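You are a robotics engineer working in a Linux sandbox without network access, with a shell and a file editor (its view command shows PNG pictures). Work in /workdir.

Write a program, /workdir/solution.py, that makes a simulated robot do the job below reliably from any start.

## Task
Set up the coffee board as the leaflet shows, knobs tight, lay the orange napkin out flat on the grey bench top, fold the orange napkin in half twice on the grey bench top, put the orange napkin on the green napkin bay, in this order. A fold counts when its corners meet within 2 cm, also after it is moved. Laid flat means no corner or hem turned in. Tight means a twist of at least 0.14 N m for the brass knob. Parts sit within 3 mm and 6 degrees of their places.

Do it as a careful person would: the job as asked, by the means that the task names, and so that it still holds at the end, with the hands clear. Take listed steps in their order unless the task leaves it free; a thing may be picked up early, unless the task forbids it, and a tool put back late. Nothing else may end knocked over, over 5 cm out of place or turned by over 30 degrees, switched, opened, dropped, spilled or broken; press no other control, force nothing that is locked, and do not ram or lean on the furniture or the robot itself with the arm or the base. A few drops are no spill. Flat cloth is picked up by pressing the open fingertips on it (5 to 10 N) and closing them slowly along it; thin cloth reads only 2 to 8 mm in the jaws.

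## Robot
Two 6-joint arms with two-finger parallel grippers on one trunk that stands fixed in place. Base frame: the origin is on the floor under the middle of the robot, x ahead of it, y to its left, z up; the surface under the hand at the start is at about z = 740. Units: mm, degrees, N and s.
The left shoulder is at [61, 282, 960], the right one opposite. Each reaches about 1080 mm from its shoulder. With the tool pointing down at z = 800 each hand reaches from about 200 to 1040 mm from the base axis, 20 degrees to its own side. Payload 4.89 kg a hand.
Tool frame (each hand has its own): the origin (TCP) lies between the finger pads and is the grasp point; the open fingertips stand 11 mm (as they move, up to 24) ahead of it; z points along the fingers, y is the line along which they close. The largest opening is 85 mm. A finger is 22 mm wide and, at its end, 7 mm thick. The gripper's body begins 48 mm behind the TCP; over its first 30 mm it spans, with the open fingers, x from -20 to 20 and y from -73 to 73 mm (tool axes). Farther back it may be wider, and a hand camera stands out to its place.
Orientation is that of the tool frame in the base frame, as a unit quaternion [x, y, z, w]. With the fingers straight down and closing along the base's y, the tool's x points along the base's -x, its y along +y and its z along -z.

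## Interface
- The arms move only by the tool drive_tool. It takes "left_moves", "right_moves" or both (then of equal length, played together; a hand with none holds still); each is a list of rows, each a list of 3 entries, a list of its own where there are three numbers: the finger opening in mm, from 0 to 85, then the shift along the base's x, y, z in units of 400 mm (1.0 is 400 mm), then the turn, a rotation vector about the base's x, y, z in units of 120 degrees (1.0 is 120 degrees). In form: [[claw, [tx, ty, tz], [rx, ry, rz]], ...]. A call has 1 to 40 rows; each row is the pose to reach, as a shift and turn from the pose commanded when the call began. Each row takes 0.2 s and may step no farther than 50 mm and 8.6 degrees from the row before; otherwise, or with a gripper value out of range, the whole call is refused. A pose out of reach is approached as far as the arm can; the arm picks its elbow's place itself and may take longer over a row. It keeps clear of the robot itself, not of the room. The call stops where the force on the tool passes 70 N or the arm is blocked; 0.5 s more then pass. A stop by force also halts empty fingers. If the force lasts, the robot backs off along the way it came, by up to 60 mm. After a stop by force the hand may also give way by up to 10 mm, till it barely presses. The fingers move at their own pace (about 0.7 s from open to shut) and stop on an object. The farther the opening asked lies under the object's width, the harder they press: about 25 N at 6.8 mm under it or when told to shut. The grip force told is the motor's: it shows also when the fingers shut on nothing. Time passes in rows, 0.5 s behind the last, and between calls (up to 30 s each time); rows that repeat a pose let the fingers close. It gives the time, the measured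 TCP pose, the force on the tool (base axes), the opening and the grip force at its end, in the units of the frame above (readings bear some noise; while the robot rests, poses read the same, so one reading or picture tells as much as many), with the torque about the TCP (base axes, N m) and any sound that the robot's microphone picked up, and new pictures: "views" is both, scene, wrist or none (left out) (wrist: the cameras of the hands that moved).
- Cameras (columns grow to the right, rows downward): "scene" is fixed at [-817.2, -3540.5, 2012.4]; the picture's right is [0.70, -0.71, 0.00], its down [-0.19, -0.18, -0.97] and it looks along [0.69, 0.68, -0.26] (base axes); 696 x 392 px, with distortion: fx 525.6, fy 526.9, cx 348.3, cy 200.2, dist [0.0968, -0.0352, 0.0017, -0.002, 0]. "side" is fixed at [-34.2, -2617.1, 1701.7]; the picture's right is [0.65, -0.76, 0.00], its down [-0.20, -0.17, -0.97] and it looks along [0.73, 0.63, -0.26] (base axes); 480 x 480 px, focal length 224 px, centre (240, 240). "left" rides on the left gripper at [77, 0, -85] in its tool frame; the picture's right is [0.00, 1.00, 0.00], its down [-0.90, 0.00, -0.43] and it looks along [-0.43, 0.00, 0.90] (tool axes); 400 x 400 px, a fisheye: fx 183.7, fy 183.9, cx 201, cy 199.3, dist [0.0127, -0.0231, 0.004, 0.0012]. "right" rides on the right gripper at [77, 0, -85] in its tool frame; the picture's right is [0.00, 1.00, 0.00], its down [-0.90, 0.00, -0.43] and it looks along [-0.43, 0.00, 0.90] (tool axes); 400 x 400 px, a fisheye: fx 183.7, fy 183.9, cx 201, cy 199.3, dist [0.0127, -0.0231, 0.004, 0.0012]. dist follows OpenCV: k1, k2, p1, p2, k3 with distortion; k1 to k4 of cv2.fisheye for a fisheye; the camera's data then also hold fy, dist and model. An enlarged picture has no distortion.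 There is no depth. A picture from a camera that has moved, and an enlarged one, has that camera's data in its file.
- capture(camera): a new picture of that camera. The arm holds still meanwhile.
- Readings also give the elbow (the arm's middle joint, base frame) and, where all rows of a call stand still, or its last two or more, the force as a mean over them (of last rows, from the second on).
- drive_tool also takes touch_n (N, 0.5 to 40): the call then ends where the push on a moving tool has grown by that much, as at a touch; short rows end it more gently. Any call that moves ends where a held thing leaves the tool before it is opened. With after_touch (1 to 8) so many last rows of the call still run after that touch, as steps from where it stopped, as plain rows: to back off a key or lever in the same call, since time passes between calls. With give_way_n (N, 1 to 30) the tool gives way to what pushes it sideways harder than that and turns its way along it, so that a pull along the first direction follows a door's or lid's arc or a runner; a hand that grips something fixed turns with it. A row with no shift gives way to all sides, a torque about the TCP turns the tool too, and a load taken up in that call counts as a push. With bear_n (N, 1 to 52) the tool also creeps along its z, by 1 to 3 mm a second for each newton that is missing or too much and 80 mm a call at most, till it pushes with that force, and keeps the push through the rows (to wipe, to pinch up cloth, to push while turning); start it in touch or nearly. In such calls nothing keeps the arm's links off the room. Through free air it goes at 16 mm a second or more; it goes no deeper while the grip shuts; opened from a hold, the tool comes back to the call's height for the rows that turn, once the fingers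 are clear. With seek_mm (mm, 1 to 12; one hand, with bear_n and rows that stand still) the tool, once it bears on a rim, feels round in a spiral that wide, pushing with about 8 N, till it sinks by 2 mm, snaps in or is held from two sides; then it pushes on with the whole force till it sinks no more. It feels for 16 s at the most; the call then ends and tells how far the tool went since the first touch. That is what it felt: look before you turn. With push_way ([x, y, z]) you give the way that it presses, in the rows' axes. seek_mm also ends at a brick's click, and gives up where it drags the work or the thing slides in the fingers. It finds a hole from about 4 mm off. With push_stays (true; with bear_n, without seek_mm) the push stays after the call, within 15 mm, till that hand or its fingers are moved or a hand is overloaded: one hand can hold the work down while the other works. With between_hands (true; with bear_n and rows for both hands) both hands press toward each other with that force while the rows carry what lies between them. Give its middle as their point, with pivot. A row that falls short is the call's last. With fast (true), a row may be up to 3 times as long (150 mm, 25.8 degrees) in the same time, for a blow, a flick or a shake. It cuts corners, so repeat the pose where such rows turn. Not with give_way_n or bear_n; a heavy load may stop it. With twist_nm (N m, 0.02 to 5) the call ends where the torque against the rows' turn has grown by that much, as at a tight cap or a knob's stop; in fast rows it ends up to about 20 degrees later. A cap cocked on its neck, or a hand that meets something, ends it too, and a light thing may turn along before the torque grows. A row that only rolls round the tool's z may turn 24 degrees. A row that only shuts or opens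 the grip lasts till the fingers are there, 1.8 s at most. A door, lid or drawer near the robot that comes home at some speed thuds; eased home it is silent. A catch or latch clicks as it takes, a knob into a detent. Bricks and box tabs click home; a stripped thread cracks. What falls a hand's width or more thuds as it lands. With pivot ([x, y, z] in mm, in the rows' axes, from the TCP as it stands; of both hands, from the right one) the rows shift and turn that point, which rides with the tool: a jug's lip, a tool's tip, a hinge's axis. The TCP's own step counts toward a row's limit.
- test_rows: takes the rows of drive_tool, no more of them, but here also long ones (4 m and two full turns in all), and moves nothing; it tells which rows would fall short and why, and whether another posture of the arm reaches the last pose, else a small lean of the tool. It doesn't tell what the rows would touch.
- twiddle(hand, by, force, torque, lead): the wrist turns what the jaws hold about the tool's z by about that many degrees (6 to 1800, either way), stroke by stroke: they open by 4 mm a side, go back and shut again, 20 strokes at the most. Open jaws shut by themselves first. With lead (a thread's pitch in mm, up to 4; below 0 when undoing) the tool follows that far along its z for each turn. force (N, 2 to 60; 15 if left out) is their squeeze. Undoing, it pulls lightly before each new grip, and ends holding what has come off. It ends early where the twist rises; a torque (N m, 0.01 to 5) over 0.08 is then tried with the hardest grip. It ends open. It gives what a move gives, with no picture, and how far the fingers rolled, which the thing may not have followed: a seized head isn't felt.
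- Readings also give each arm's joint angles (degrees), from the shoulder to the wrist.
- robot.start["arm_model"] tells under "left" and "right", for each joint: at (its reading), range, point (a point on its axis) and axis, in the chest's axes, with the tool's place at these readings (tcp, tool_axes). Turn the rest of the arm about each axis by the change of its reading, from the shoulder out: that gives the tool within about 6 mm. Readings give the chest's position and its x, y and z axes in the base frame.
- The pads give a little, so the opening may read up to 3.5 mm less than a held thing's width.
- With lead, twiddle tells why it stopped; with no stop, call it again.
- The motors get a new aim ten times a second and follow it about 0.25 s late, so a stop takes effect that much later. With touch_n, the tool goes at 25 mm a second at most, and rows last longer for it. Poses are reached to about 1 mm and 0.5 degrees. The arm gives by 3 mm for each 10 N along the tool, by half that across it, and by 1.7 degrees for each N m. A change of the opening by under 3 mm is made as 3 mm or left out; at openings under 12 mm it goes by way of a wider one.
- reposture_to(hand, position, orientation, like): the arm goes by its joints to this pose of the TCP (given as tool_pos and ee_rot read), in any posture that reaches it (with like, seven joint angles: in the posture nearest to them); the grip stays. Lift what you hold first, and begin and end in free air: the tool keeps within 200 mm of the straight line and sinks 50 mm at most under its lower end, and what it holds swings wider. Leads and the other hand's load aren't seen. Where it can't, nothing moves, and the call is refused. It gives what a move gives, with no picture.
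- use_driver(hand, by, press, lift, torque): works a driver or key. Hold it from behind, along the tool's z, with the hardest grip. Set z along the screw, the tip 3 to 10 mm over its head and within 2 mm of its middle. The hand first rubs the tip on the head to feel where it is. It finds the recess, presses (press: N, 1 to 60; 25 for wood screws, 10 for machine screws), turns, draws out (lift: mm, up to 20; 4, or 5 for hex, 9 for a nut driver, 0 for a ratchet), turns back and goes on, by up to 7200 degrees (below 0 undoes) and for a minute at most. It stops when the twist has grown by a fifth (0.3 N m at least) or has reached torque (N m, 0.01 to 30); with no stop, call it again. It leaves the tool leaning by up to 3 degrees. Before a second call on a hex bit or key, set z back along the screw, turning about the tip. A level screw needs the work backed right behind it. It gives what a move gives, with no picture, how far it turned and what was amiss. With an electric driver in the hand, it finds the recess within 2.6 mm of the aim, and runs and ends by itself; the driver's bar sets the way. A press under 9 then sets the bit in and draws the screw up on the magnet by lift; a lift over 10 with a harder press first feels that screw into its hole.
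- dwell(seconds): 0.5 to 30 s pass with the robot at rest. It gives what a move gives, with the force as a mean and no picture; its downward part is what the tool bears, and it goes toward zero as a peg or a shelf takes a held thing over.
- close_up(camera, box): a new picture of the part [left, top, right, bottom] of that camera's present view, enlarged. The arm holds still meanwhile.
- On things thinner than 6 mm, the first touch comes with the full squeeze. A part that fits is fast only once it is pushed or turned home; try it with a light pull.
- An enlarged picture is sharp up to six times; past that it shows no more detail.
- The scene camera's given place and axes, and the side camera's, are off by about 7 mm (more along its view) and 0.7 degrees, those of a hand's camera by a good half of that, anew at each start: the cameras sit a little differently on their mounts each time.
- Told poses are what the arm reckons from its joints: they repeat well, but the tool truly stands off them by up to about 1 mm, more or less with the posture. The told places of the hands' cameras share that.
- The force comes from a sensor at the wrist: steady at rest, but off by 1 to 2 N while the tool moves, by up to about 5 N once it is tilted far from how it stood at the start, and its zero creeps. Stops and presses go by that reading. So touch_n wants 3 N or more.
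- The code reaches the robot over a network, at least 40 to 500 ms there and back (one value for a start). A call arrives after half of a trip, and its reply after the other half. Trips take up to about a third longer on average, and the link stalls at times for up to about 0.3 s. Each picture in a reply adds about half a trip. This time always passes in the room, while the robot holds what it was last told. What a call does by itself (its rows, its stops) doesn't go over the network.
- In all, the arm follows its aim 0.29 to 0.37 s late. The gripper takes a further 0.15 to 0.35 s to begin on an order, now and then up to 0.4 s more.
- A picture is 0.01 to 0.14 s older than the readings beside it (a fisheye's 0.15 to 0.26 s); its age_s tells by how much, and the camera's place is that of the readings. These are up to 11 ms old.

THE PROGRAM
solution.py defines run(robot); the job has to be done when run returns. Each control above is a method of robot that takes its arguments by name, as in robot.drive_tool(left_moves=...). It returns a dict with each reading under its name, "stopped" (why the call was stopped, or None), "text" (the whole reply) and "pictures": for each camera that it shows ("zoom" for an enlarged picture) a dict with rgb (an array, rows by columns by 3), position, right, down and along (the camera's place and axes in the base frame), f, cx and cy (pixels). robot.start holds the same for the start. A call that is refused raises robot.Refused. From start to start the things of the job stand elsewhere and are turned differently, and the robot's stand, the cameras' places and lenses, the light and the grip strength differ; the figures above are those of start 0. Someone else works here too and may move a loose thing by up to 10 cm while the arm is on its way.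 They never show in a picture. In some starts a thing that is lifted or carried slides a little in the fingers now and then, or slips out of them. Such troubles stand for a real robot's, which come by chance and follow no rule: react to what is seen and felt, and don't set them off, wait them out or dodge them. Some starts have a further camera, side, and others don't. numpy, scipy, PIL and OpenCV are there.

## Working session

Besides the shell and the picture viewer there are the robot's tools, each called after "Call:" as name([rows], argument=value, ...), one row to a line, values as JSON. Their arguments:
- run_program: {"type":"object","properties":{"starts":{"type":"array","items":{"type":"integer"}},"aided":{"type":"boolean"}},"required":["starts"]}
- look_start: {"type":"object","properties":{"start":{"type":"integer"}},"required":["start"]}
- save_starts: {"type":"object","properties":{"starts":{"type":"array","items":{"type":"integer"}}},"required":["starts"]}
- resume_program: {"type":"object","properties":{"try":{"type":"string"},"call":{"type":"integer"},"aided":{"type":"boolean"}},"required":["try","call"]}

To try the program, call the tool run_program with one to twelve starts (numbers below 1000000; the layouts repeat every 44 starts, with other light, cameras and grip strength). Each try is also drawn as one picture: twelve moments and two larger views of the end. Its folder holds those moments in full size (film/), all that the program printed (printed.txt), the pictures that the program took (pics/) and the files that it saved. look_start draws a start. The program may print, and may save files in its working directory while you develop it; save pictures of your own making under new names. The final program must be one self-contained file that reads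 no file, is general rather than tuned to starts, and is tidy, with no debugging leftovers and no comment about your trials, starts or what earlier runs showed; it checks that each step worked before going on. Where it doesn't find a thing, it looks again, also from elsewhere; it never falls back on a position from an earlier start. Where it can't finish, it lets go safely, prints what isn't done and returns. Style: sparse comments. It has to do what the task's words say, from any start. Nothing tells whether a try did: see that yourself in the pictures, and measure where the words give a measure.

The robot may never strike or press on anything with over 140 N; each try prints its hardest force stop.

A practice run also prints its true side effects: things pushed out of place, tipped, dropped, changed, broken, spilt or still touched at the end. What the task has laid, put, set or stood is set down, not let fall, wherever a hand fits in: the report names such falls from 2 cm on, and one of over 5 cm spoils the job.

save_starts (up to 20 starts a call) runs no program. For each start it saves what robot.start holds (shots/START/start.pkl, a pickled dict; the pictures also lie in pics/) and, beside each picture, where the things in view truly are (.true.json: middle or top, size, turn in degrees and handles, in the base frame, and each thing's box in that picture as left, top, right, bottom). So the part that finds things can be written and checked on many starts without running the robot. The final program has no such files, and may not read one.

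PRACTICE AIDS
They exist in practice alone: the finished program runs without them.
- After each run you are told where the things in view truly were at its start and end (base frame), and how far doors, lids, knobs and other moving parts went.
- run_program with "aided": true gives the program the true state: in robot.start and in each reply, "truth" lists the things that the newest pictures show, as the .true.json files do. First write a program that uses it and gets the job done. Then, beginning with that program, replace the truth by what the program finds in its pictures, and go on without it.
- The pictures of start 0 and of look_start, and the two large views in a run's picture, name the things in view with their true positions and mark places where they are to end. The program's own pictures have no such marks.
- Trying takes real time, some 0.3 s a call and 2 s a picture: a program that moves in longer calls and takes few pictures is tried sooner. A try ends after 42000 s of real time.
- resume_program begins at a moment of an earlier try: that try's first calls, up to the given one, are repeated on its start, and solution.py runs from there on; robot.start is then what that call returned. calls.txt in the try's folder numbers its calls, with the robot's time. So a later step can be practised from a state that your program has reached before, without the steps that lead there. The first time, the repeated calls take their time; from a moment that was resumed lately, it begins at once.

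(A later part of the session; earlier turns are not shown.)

View /workdir/dev/m.png

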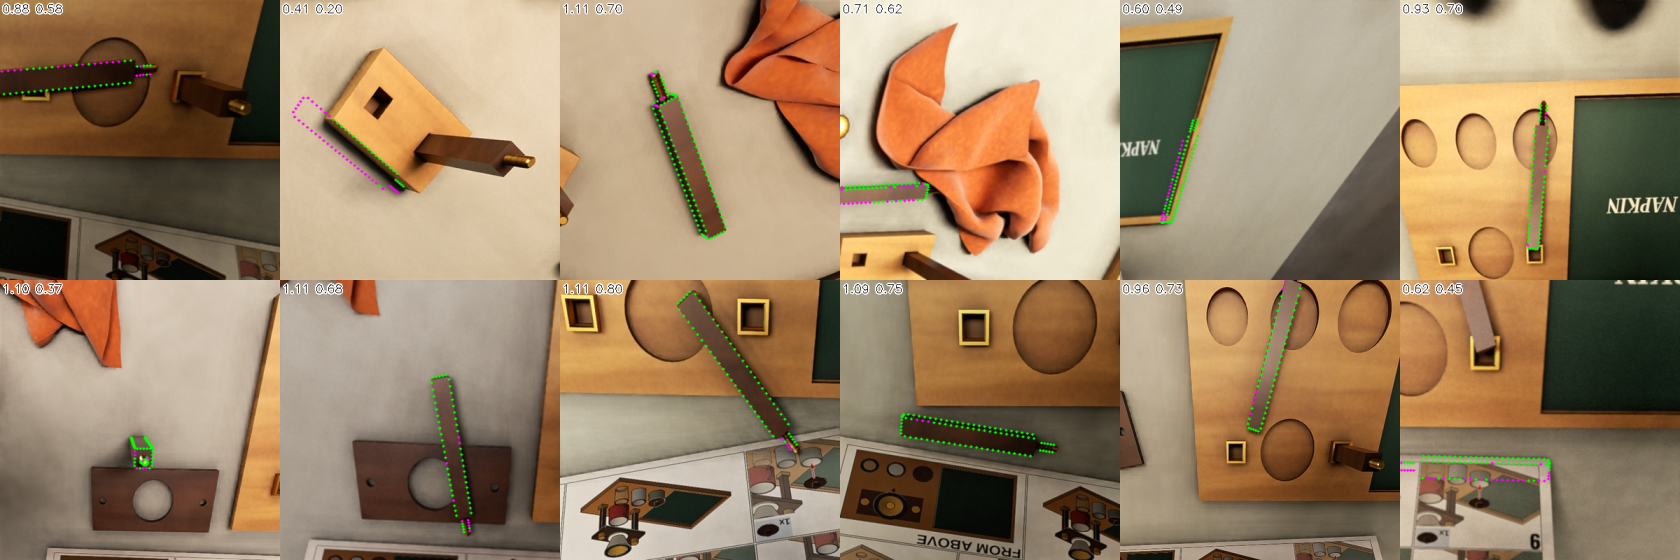

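```bash
cd /workdir; wc -l src/*.py
```

```text
   230 src/a_core.py
   165 src/b_view.py
   185 src/c_fit.py
   187 src/d_things.py
   241 src/e_scene.py
    97 src/f_moves.py
   162 src/f_search.py
   519 src/g_board.py
   371 src/h_cloth.py
   410 src/i_napkin.py
    51 src/j_job.py
  2618 total
```

```bash
cd /workdir; cat src/i_napkin.py
```

```text
# ---------------------------------------------------------------- laying the napkin flat

def workplace(scene):
    """The middle of the bare bench beside the board, where both hands reach."""
    return np.array([scene.front + 165, scene.one(BOARD).place.pos[1] - 390, BENCH])


def nip(sheet, index, other, hand):
    """Point and yaw for a pinch with one finger on this tip of the outline and one as near as may be on the hem."""
    line = sheet.outline
    inward = unit(sum(unit(line[(index + by) % len(line)] - line[index]) for by in (-12, -7, 7, 12)))
    outer = line[index] + 11 * inward
    turns = np.arange(-75, 76, 5.0)
    bearings = heading(line[other] - line[index]) + turns
    firm = np.min([sheet.depth(outer + by * way(bearings)) for by in (25, 47)], 0)
    cramped = np.maximum(84 + 23.5 * np.cos(np.radians(turns)) - norm(line[other] - line[index]) / 2, 0)
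    bearing = bearings[(np.minimum(firm, 9) - np.abs(turns) / 12 - cramped / 2).argmax()]
    return outer + 23.5 * way(bearing), wrap(bearing + 90 * hand.side)


def choose_hem(sheet, tried, chance):
    """The two tips of the outline that most likely end one hem, the left one first."""
    line, (index, angles), options = sheet.outline, sheet.tips(), []
    for (a, angle_a), (b, angle_b) in itertools.permutations(zip(index, angles), 2):
        steps, chord = (b - a) % len(line), norm(line[a] - line[b])
        length = norm(np.diff(line[np.linspace(a, a + steps, 9).astype(int) % len(line)], axis=0)).sum()
        between = angles[((index - a) % len(line) > 0) & ((index - a) % len(line) < steps)]
        cost = (max(angle_a - 95, 0) + max(angle_b - 95, 0)) / 25 + np.maximum(135 - between, 0).sum() / 30
        cost += max(length - 285, 0) / 25 + max(255 - length, 0) / 60 + (length - chord) / 50
        cost += 1.5 * all(norm(tried - line[k]).min() < 55 for k in (a, b)) + max(205 - chord, 0) / 12
        cost += np.interp(sheet.share, (0.4, 0.8), (0.2, 4)) * (abs(line[a, 1] - line[b, 1]) < 0.43 * chord)
        options.append((cost + chance.uniform(0, 0.4), *sorted((a, b), key=lambda k: -line[k, 1])))
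    if not options:
        raise Trouble("the napkin shows no corners")
    log('  hem', [(round(float(c), 1), line[a, :2].astype(int).tolist(), line[b, :2].astype(int).tolist()) for c, a, b in sorted(options)[:2]])  #dev
    return min(options)[1:]


def roomy(scene, pins, opening):
    """Whether both hands can stand upright on these points together."""
    poses = {hand: (fingertips(point, 4), (yaw, 0)) for hand, (point, yaw) in pins.items()}
    return hands_apart(poses, opening) > 0 and all(
        hand.reaches(pos + 60 * UP, turn) and pos[0] > scene.front + 14 and scene.crowding(body(hand, pos, turn, opening)) < 0.3
        for hand, (pos, turn) in poses.items())


def farthest(scene, ys, height):
    """How far ahead both hands can hold the napkin at this height."""
    x = scene.front + 295
    while not all(hand.reaches(fingertips((x, y), height), (0, 0)) for hand, y in zip(scene.bot.hands, ys)) and x > 600:
        x -= 5
    return x


def lay_out(scene, sheet, tried, chance):
    """Lifts the napkin by two of its tips, draws it tight and lays it down trailing; tells where the tips now lie."""
    bot, front = scene.bot, scene.front
    ends = choose_hem(sheet, tried, chance)
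    nips = {hand: nip(sheet, end, other, hand) for hand, end, other in zip(bot.hands, ends, ends[::-1])}
    left, right = sheet.outline[list(ends)]
    facing = heading(left - right) - 90
    ahead = (sheet.middle - left) @ way(facing) > 0
    sketch(scene, sheet, 'round', [point for point, _ in nips.values()])  #dev
    if abs(facing) > 65 or not roomy(scene, nips, 40):
        goal = workplace(scene)
        squared = {hand: (goal + spin(-facing).apply(point - sheet.middle), yaw - facing) for hand, (point, yaw) in nips.items()}
        if norm(goal - sheet.middle) < 120 and not roomy(scene, squared, 44):
            hand = bot.hands[sheet.angles(24)[list(ends)].argmin()]
            pinch(scene, {hand: nips[hand]}, 40)
            put_down(scene)
            return np.zeros((1, 3))
        slide(scene, sheet, sheet.middle, goal, -facing)
        return goal + spin(-facing).apply(tried - sheet.middle)
    pinch(scene, nips, 40)
    for hand in [hand for hand in bot.hands if not has_cloth(hand)]:
        point, yaw = nips[hand]
        point = point + 8 * unit(sheet.middle - point)
        if hands_apart({hand: (fingertips(point), (yaw, 0)), hand.other: (hand.other.pos, hand.other.turn)}, 28) > 0:
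            pinch(scene, {hand: (point, yaw)}, 56)
    check_cloth(bot.hands)
    held(scene, 'pinched')  #dev
    middle, left_y = (bot.left.pos + bot.right.pos) / 2, workplace(scene)[1] + 100
    apart = norm((bot.left.pos - bot.right.pos)[:2])
    y = left_y - max(apart / 2, 130)
    carry(bot, [(min(middle[0], front + 200), min(middle[1], y), 150), (front + 150, y, 310)])
    apart += tauten(bot, 360 - apart)
    check_cloth(bot.hands)
    y, ys = left_y - apart / 2, (left_y, left_y - apart)
    if ahead:
        x = farthest(scene, ys, 255)
        carry(bot, [(x - 30, y, 300), (x, y, 255), (x, y, 255), (front + 40, y, 3)], step=25)
    else:
        x = farthest(scene, ys, 3)
        carry(bot, [(front - 40, y, 310), (front - 40, y, 130), (front + 50, y, 50), (x - 50, y, 20), (x, y, 3)], step=30)
    held(scene, 'laid')  #dev
    claws = [0] * 3 + [12] * 2 + list(range(16, 41, 4)) + [40] * 2
    bear({hand: [(claw, way(hand.turn[0] + 90 * hand.side) * claw / 2, 0) for claw in claws] for hand in bot.hands}, 4)
    lift_off(bot.hands)
    scene.napkin = at((workplace(scene)[0], y), BENCH)
    return np.array([at(hand.pos + [0, 15 * hand.side, 0], BENCH) for hand in bot.hands])


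def span(ends):
    return norm((ends[0] - ends[1])[:2])


def stretch(scene, sheet, ends, length, turn=False):
    """Draws two corners apart, which takes out ripples and skew; if asked, then turns the napkin clockwise by a quarter."""
    ends = np.array([at(end, BENCH) for end in ends])
    middle, points = ends.mean(0), ends + 22 * unit(sheet.middle - ends)
    gain = unit(ends - ends[::-1]) * np.clip((length - span(ends)) / 2, 4, 28)
    goal = workplace(scene) - [0, 35, 0]
    angle, shift = (-90 - sheet.place.yaw, goal - middle) if turn else (0.0, np.zeros(3))
    steps = [(s, 0.0) for s in ramp(norm(gain[0]) / 4)[:-2]] + [(1.0, s) for s in ramp(24)[3:] if turn or s == 1]
    paths = [[middle + s * shift + spin(s * angle).apply(point + drawn * own - middle) for drawn, s in steps]
             for point, own in zip(points, gain)]
    turns = [s * angle for _, s in steps]
    if abs(sheet.place.yaw) < 25 and all(roomy(scene, {hand: (path[k], turns[k] - angle / 2) for hand, path in zip(scene.bot.hands, paths)}, 16)
                                         for k in range(0, len(steps), 2)):
        pull(scene, paths, turns)
        scene.napkin = middle + shift
        return True
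    slide(scene, sheet, sheet.middle, goal, -sheet.place.yaw)
    return False


def look_on_bench(scene, reach=240):
    """Looks at the napkin, after drawing it back if it hangs over the bench's edge."""
    for _ in range(4):
        sheet = look(scene, reach)
        if not sheet.overhangs:
            break
        slide(scene, sheet, sheet.middle, sheet.middle + [65, 0, 0])
    return sheet


def faults(sheet, corners):
    """By how many mm the hems and corners, and the diagonals, fall short of a flat napkin's."""
    sides, diagonals = norm((corners - np.roll(corners, 1, 0))[:, :2]), norm((corners[:2] - corners[2:])[:, :2])
    log('   est', sides.round(), diagonals.round(), sheet.chamfers().round())  #dev
    return max(260 - sides.min(), sheet.chamfers().max() - 7.5, 200 * (0.95 - sheet.share)), 368 - diagonals.min()


def flatten(scene):
    """Lays the napkin out until it shows four corners, then stretches it and wipes out one hem after another."""
    tried, chance = np.zeros((1, 3)), np.random.default_rng(int(scene.bot.now["time"]))
    touches, stalls, turned, drawn = 0, 0, False, False
    for attempt in range(70):
        try:
            sheet = look_on_bench(scene)
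            side, angle = sheet.squareness()
            sketch(scene, sheet, 'look')  #dev
            if sheet.share > 0.68 and side > 190 and angle < 150:
                corners = sheet.corners()
                tucked, skewed = np.array(faults(sheet, corners)) > max(attempt - 32, 0) / 4
                if not tucked and not skewed:
                    return
                if touches < 14 and (touches or sheet.share > 0.84 or stalls > 1):
                    hem = min([0, 3], [1, 2], key=lambda pair: span(corners[pair]))
                    if touches and not drawn and span(corners[hem]) < 258 and sheet.chamfers()[hem].max() < 7.5:
                        stretch(scene, sheet, corners[hem], SIDE + 8)
                        drawn = True
                    elif turned and tucked and abs(sheet.place.yaw) < 15:
                        wipe_hem(scene, sheet)
                        turned = False
                    elif tucked and touches:
                        turned, drawn = stretch(scene, sheet, corners[::2], SIDE * 2 ** 0.5, True), False
                    else:
                        stretch(scene, sheet, min(corners[::2], corners[1::2], key=span), SIDE * 2 ** 0.5)
                    touches, tried = touches + 1, np.zeros((1, 3))
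                    continue
                stalls += 1
            touches, turned, drawn, tried = 0, False, False, lay_out(scene, sheet, tried, chance)
        except Trouble:
            log(' trouble', why())  #dev
            put_down(scene)
    raise Lost("the napkin would not lie flat")


def put_down(scene):
    """Lays whatever of the napkin one hand still holds out lengthwise, and gets the hands clear."""
    holding = [hand for hand in scene.bot.hands if has_cloth(hand)][-1:]
    for hand in [hand for hand in scene.bot.hands if hand not in holding]:
        hand.go((None, None, max(hand.claw, 30)), (None,), (None,), (None,))
        below = hand.pos[0] < scene.front + 20 and hand.pos[2] < BENCH + 60
        back = hand.pos + ([-15, 60 * hand.side, 0] if below else [0, 25 * hand.side, 0] - hand.rot.apply(50 * UP))
        hand.go((back,), (at(back, max(back[2], 900)),), (at(back, max(back[2], 960)), (0, 0, 0)), step=25)
    for hand in holding:
        scene.napkin = workplace(scene)
        hand.go((at(hand.pos, max(hand.pos[2], 900)), (0, 0, 0)))
        hand.go((within_reach(hand, fingertips(hand.pos, 400), (0, 0)),))
        park(scene, hand.other)
        hand.go(*[(within_reach(hand, fingertips(scene.napkin + [x, y * hand.side, 0], height), (0, 0)),)
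                  for x, y, height in ((-115, -150, 400), (-115, -150, 345), (110, 100, 12))],
                (None, None, 30), (None,), (None,), (None,), step=35)
        hand.go((hand.pos + 100 * UP,), step=20)


# ---------------------------------------------------------------- folding and stowing it

# The upper layers creep back when they are let go and carried, so each hand lays them this much farther in each fold.
CREEP = np.array([[(1, 0, 0), (5, 0, 0)], [(-2.5, 6.5, 0), (-2.5, 6.5, 0)]])


def folding_line(scene):
    """The y at which the napkin can be folded without the left arm coming near the coffee things."""
    left, board = scene.bot.left, scene.one(BOARD).place.pos[1]
    for y in np.arange(board - 480, board - 601, -10):
        pos, turn, _ = sidelong(left, (scene.front + 185, y + 110), 17, 1)
        if min(arm_room(scene, left, pos - frame(*turn).apply(back * UP), turn) for back in (0, 50)) > 8:
            break
    return y


def has_folds(sheet, count):
    """Whether the outline is that of a napkin neatly folded so many times."""
    sizes = np.sort(sheet.size) - [(SIDE, SIDE), (SIDE / 2, SIDE), (SIDE / 2, SIDE / 2)][count]
    return (np.abs(sizes) < 18).all() and sheet.share * SIDE ** 2 > 0.84 * sheet.size.prod()


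def offer(scene, sheet, folds, hems, y):
    """Turns the loose corners the given way and slides the near ones over the bench's edge; tells where all four lie."""
    for attempt in range(5):
        scene.hems = hems + sheet.place.yaw + 90 * round((scene.hems - hems - sheet.place.yaw) / 90) if folds else sheet.place.yaw
        turn = wrap(hems - scene.hems)
        depth = sheet.size[round((turn + sheet.place.yaw) / 90) % 2]
        goal = at((scene.front + 28 + depth / 2, y), BENCH)
        if abs(turn) < 3 + attempt and (np.abs(goal - sheet.place.pos) < (30, 15, 1)).all():
            break
        slide(scene, sheet, sheet.place.pos, goal, turn)
        sheet = look_on_bench(scene, (240, 200, 160)[folds])
        sketch(scene, sheet, 'lined')  #dev
        if not has_folds(sheet, folds):
            raise Trouble("the napkin lost its shape on the way")
    corners = sheet.corners()
    shift = [scene.front - 18 - corners[[0] if folds == 2 else [0, 3], 0].mean(), 0, 0]
    slide(scene, sheet, sheet.place.pos, sheet.place.pos + shift, -np.clip(sheet.place.yaw, -4, 4))
    corners = sheet.place.pos + shift + spin(-np.clip(sheet.place.yaw, -4, 4)).apply(corners - sheet.place.pos)
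    judge(scene, 'edge', corners)  #dev
    return corners


def far_corners(scene, expected):
    """Where the far corners lie, as seen by the hands that hold the near ones."""
    area = np.concatenate([ring(corner, 70, 8) for corner in expected])
    sheet = Sheet(scene, [close_up(hand, area) for hand in scene.bot.hands], expected.mean(0), 230)
    corners = np.array([sheet.corner(guess, outward) for guess, outward in zip(expected, unit(QUARTERS[1:3]))])
    sketch(scene, sheet, 'far', corners)  #dev
    judge(scene, 'expected', expected)  #dev
    judge(scene, 'far', corners)  #dev
    return corners


def fold(scene, sheet, folds):
    """Takes the near corners by their faces and turns them over onto the far ones."""
    hands = scene.bot.hands
    corners = offer(scene, sheet, folds, 90 * folds, folding_line(scene) + 64 * folds)
    near, far = corners[[0, 3]], corners[[1, 2]]
    tips = np.array(list(scoop(scene, dict(zip(hands, near)), 26 - 2 * folds).values()))
    held(scene, 'scooped')  #dev
    beyond = (near - tips) * [-1, 1, 0] - CREEP[folds]
    tips[:, 1] -= np.array([0.5, -0.5]) * (3 + 6 * folds)  # a taut hem would spring aside when it is let go

    def swing(spots, stops, step=25):
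        move({hand: [sidelong(hand, spot + [x, 0, 0], height, flip) for x, height, flip in stops] + [(None,)]
              for hand, spot in zip(hands, spots)}, step=step)
        check_cloth(hands)

    def landing(far):
        spots = far - beyond
        spots[:, 1] -= np.array([0.5, -0.5]) * max((spots - tips)[0, 1] - (spots - tips)[1, 1], 0)
        return spots * [1, 1, 0]

    swing(tips, [(0, 40, 0.08), (2, 90, 0.25), (2, 130, 0.44)])
    far = np.array([at(corner, BENCH) for corner in far]) - [58 + 18 * folds, 0, 0]
    swing(landing(far), [(-95, 118, 0.61), (-65, 100, 0.72)], 16)
    far = far_corners(scene, far)
    spots = landing(far)
    swing(spots, [(-45, 82, 0.78), (-12, 40, 0.94), (-3, 24, 1), (0, 17, 1)], 16)
    held(scene, 'placed')  #dev
    for hand, spot in zip(hands, spots):
        slip_out(hand, sidelong(hand, spot, 17, 1, 18))
        held(scene, 'out')  #dev
    stand_up(hands)
    scene.napkin, scene.hems = at(far.mean(0) - [65, 0, 0], BENCH), 45.0 * folds
    held(scene, 'free')  #dev


def hanging(point, rise, reach=168.0):
    """The stop that holds the folded napkin's diagonal at this rise over the point that its closed corner lies on."""
    diagonal = way(-45)
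    rot = Rot.from_rotvec(np.cross(UP, diagonal) * np.interp(rise, (5, 90), (45, 88)), degrees=True) * frame(-76, 90, -90)
    *turn, roll = turn_of(rot)
    pad = point + reach * (UP * np.sin(np.radians(rise)) - diagonal * np.cos(np.radians(rise))) + 14 * way(-135)
    return pad - rot.apply(tip(0) * UP), (*turn, wrap(roll + 90) - 90)


def stow(scene, sheet):
    """Carries the folded napkin by its four loose corners and lays it in the bay."""
    hand, board = scene.bot.left, scene.one(BOARD)
    recheck_board(scene, hand)
    corners = offer(scene, sheet, 2, 135, workplace(scene)[1])
    length = norm((corners[0] - corners[2])[:2])
    scoop(scene, {hand: corners[0]}, 28)
    held(scene, 'scooped')  #dev
    start, reach = at(corners[0] + length * way(-45), BENCH), length - 24
    end = board.place.world(BAY) + length / 2 * way(-45) + [13, -15, 0]
    over = at((scene.front + 70, end[1]), BENCH + 90)
    move({hand: [hanging(start, rise, reach) for rise in (10, 25, 45, 65, 80)] + [hanging(start + 80 * UP, 80, reach)]}, step=22)
    check_cloth([hand])
    held(scene, 'hanging')  #dev
    move({hand: [hanging(point, 80, reach) for point in (over, end + 80 * UP, end + 20 * UP)] + [(None,)] * 3}, step=35)
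    check_cloth([hand])
    move({hand: [hanging(end + drag * way(-45), rise, reach) for rise, drag in ((72, 12), (55, 12), (38, 9), (20, 5), (5, 0))]
          + [(None,)]}, step=14)
    held(scene, 'placed')  #dev
    slip_out(hand, (hand.pos + 7 * UP, None, 20))
    stand_up([hand])
    held(scene, 'free')  #dev


def look_in_bay(scene):
    """The napkin as it lies in the bay, or None."""
    hand, board = scene.bot.left, scene.one(BOARD)
    look_over(scene, hand, board.place.world(BAY), z=1000)
    view = close_up(hand, ring(board.place.world(BAY), 135))
    try:
        sheet = Sheet(scene, [view], board.place.world(BAY), 140, board)
    except Trouble:
        return None
    sketch(scene, sheet, 'bay')  #dev
    log('  bay', board.place.local(sheet.place.pos) - BAY, sheet.overhangs)  #dev
    return sheet


def corners_meet(scene, sheet, bearing, limit):
    """Whether the loose corners that point this way lie within the limit; if not, they get a second look after a press."""
    hand, outward = scene.bot.hands[int(wrap(bearing) < 0)], way(bearing + sheet.place.yaw)
    corner = at(sheet.corner(sheet.outline[(sheet.outline @ outward).argmax()], outward), sheet.level) - 12 * outward
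    for yaws in ((), wrap(bearing, 180) * np.array([1, -1])):
        for yaw in yaws:
            touch_down(scene, {hand: (corner - 10 * outward, yaw)}, 16, level=sheet.level - BENCH + 2)
            bear({hand: [(16, np.zeros(3), 0)] * 5}, 5)
            lift_off([hand], 45)
            held(scene, 'pressed')  #dev
        bring(scene, {hand: (corner + 45 * way(bearing) + 50 * UP, (wrap(bearing - 180), 0))}, 85)
        if gape(close_up(hand, ring(corner + 2 * UP, 42)), corner, bearing) < limit:
            return True
    return False


def is_neat(scene, sheet, folds, leeway):
    """Whether the corners of the last fold meet."""
    loose = [(), (45, -45), (0,)][folds]
    bearings = [45 + 90 * round((scene.hems + by - 45 - sheet.place.yaw) / 90) for by in loose]
    return (folds < 2 or sheet.size.max() < 147 + leeway) and all(
        corners_meet(scene, sheet, bearing, 10 + 4 * folds + leeway) for bearing in bearings)


def lies_in_bay(scene, sheet):
    offset = norm((scene.one(BOARD).place.local(sheet.place.pos) - BAY)[:2]) if sheet else np.inf
    return offset < 22 and has_folds(sheet, 2) and sheet.size.max() < 151


def settle(scene, leeway):
    """Tells whether the napkin lies neatly in the bay; one that lies there badly is taken back to the bench."""
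    hand, bay, sheet = scene.bot.left, scene.one(BOARD).place.world(BAY), look_in_bay(scene)
    if lies_in_bay(scene, sheet):
        neat, sheet = corners_meet(scene, sheet, 135, 16.5 + leeway), look_in_bay(scene)
        if neat and lies_in_bay(scene, sheet):
            return True
    if sheet:
        spots = sheet.grid.points(BENCH)[sheet.mask]
        spot = spots[(np.minimum(sheet.depth(spots), 32) - norm(spots - bay - [0, 30, 0]) / 4).argmax()]
        pinch(scene, {hand: (spot, 0)}, 56, 16)
        check_cloth([hand])
        put_down(scene)
    return False


def fold_and_stow(scene):
    """Each step begins with a look; a napkin that has lost its shape, or whose corners gape, is laid flat anew."""
    scene.napkin, folds, leeway = scene.cloth.mean(0) if len(scene.cloth) else workplace(scene), None, 0.0
    scene.cloth = np.zeros((0, 3))
    for _ in range(40):
        try:
            if folds == 3:
                if settle(scene, leeway):
                    return
                folds, leeway = None, min(leeway + 1, 3.5)
            if folds is None:
                flatten(scene)
                log('FLAT', scene.bot.now['time'])  #dev
                folds = 0
            sheet = look_on_bench(scene, (240, 200, 160)[folds])
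            sketch(scene, sheet, f'folds {folds}')  #dev
            if not has_folds(sheet, folds):
                folds = None
            elif not is_neat(scene, sheet, folds, leeway):
                folds, leeway = None, min(leeway + 1, 3.5)
            elif folds < 2:
                fold(scene, sheet, folds)
                folds += 1
            else:
                stow(scene, sheet)
                folds = 3
        except Trouble:
            log(' trouble', why())  #dev
            put_down(scene)
    raise Lost("the napkin could not be folded neatly")
```

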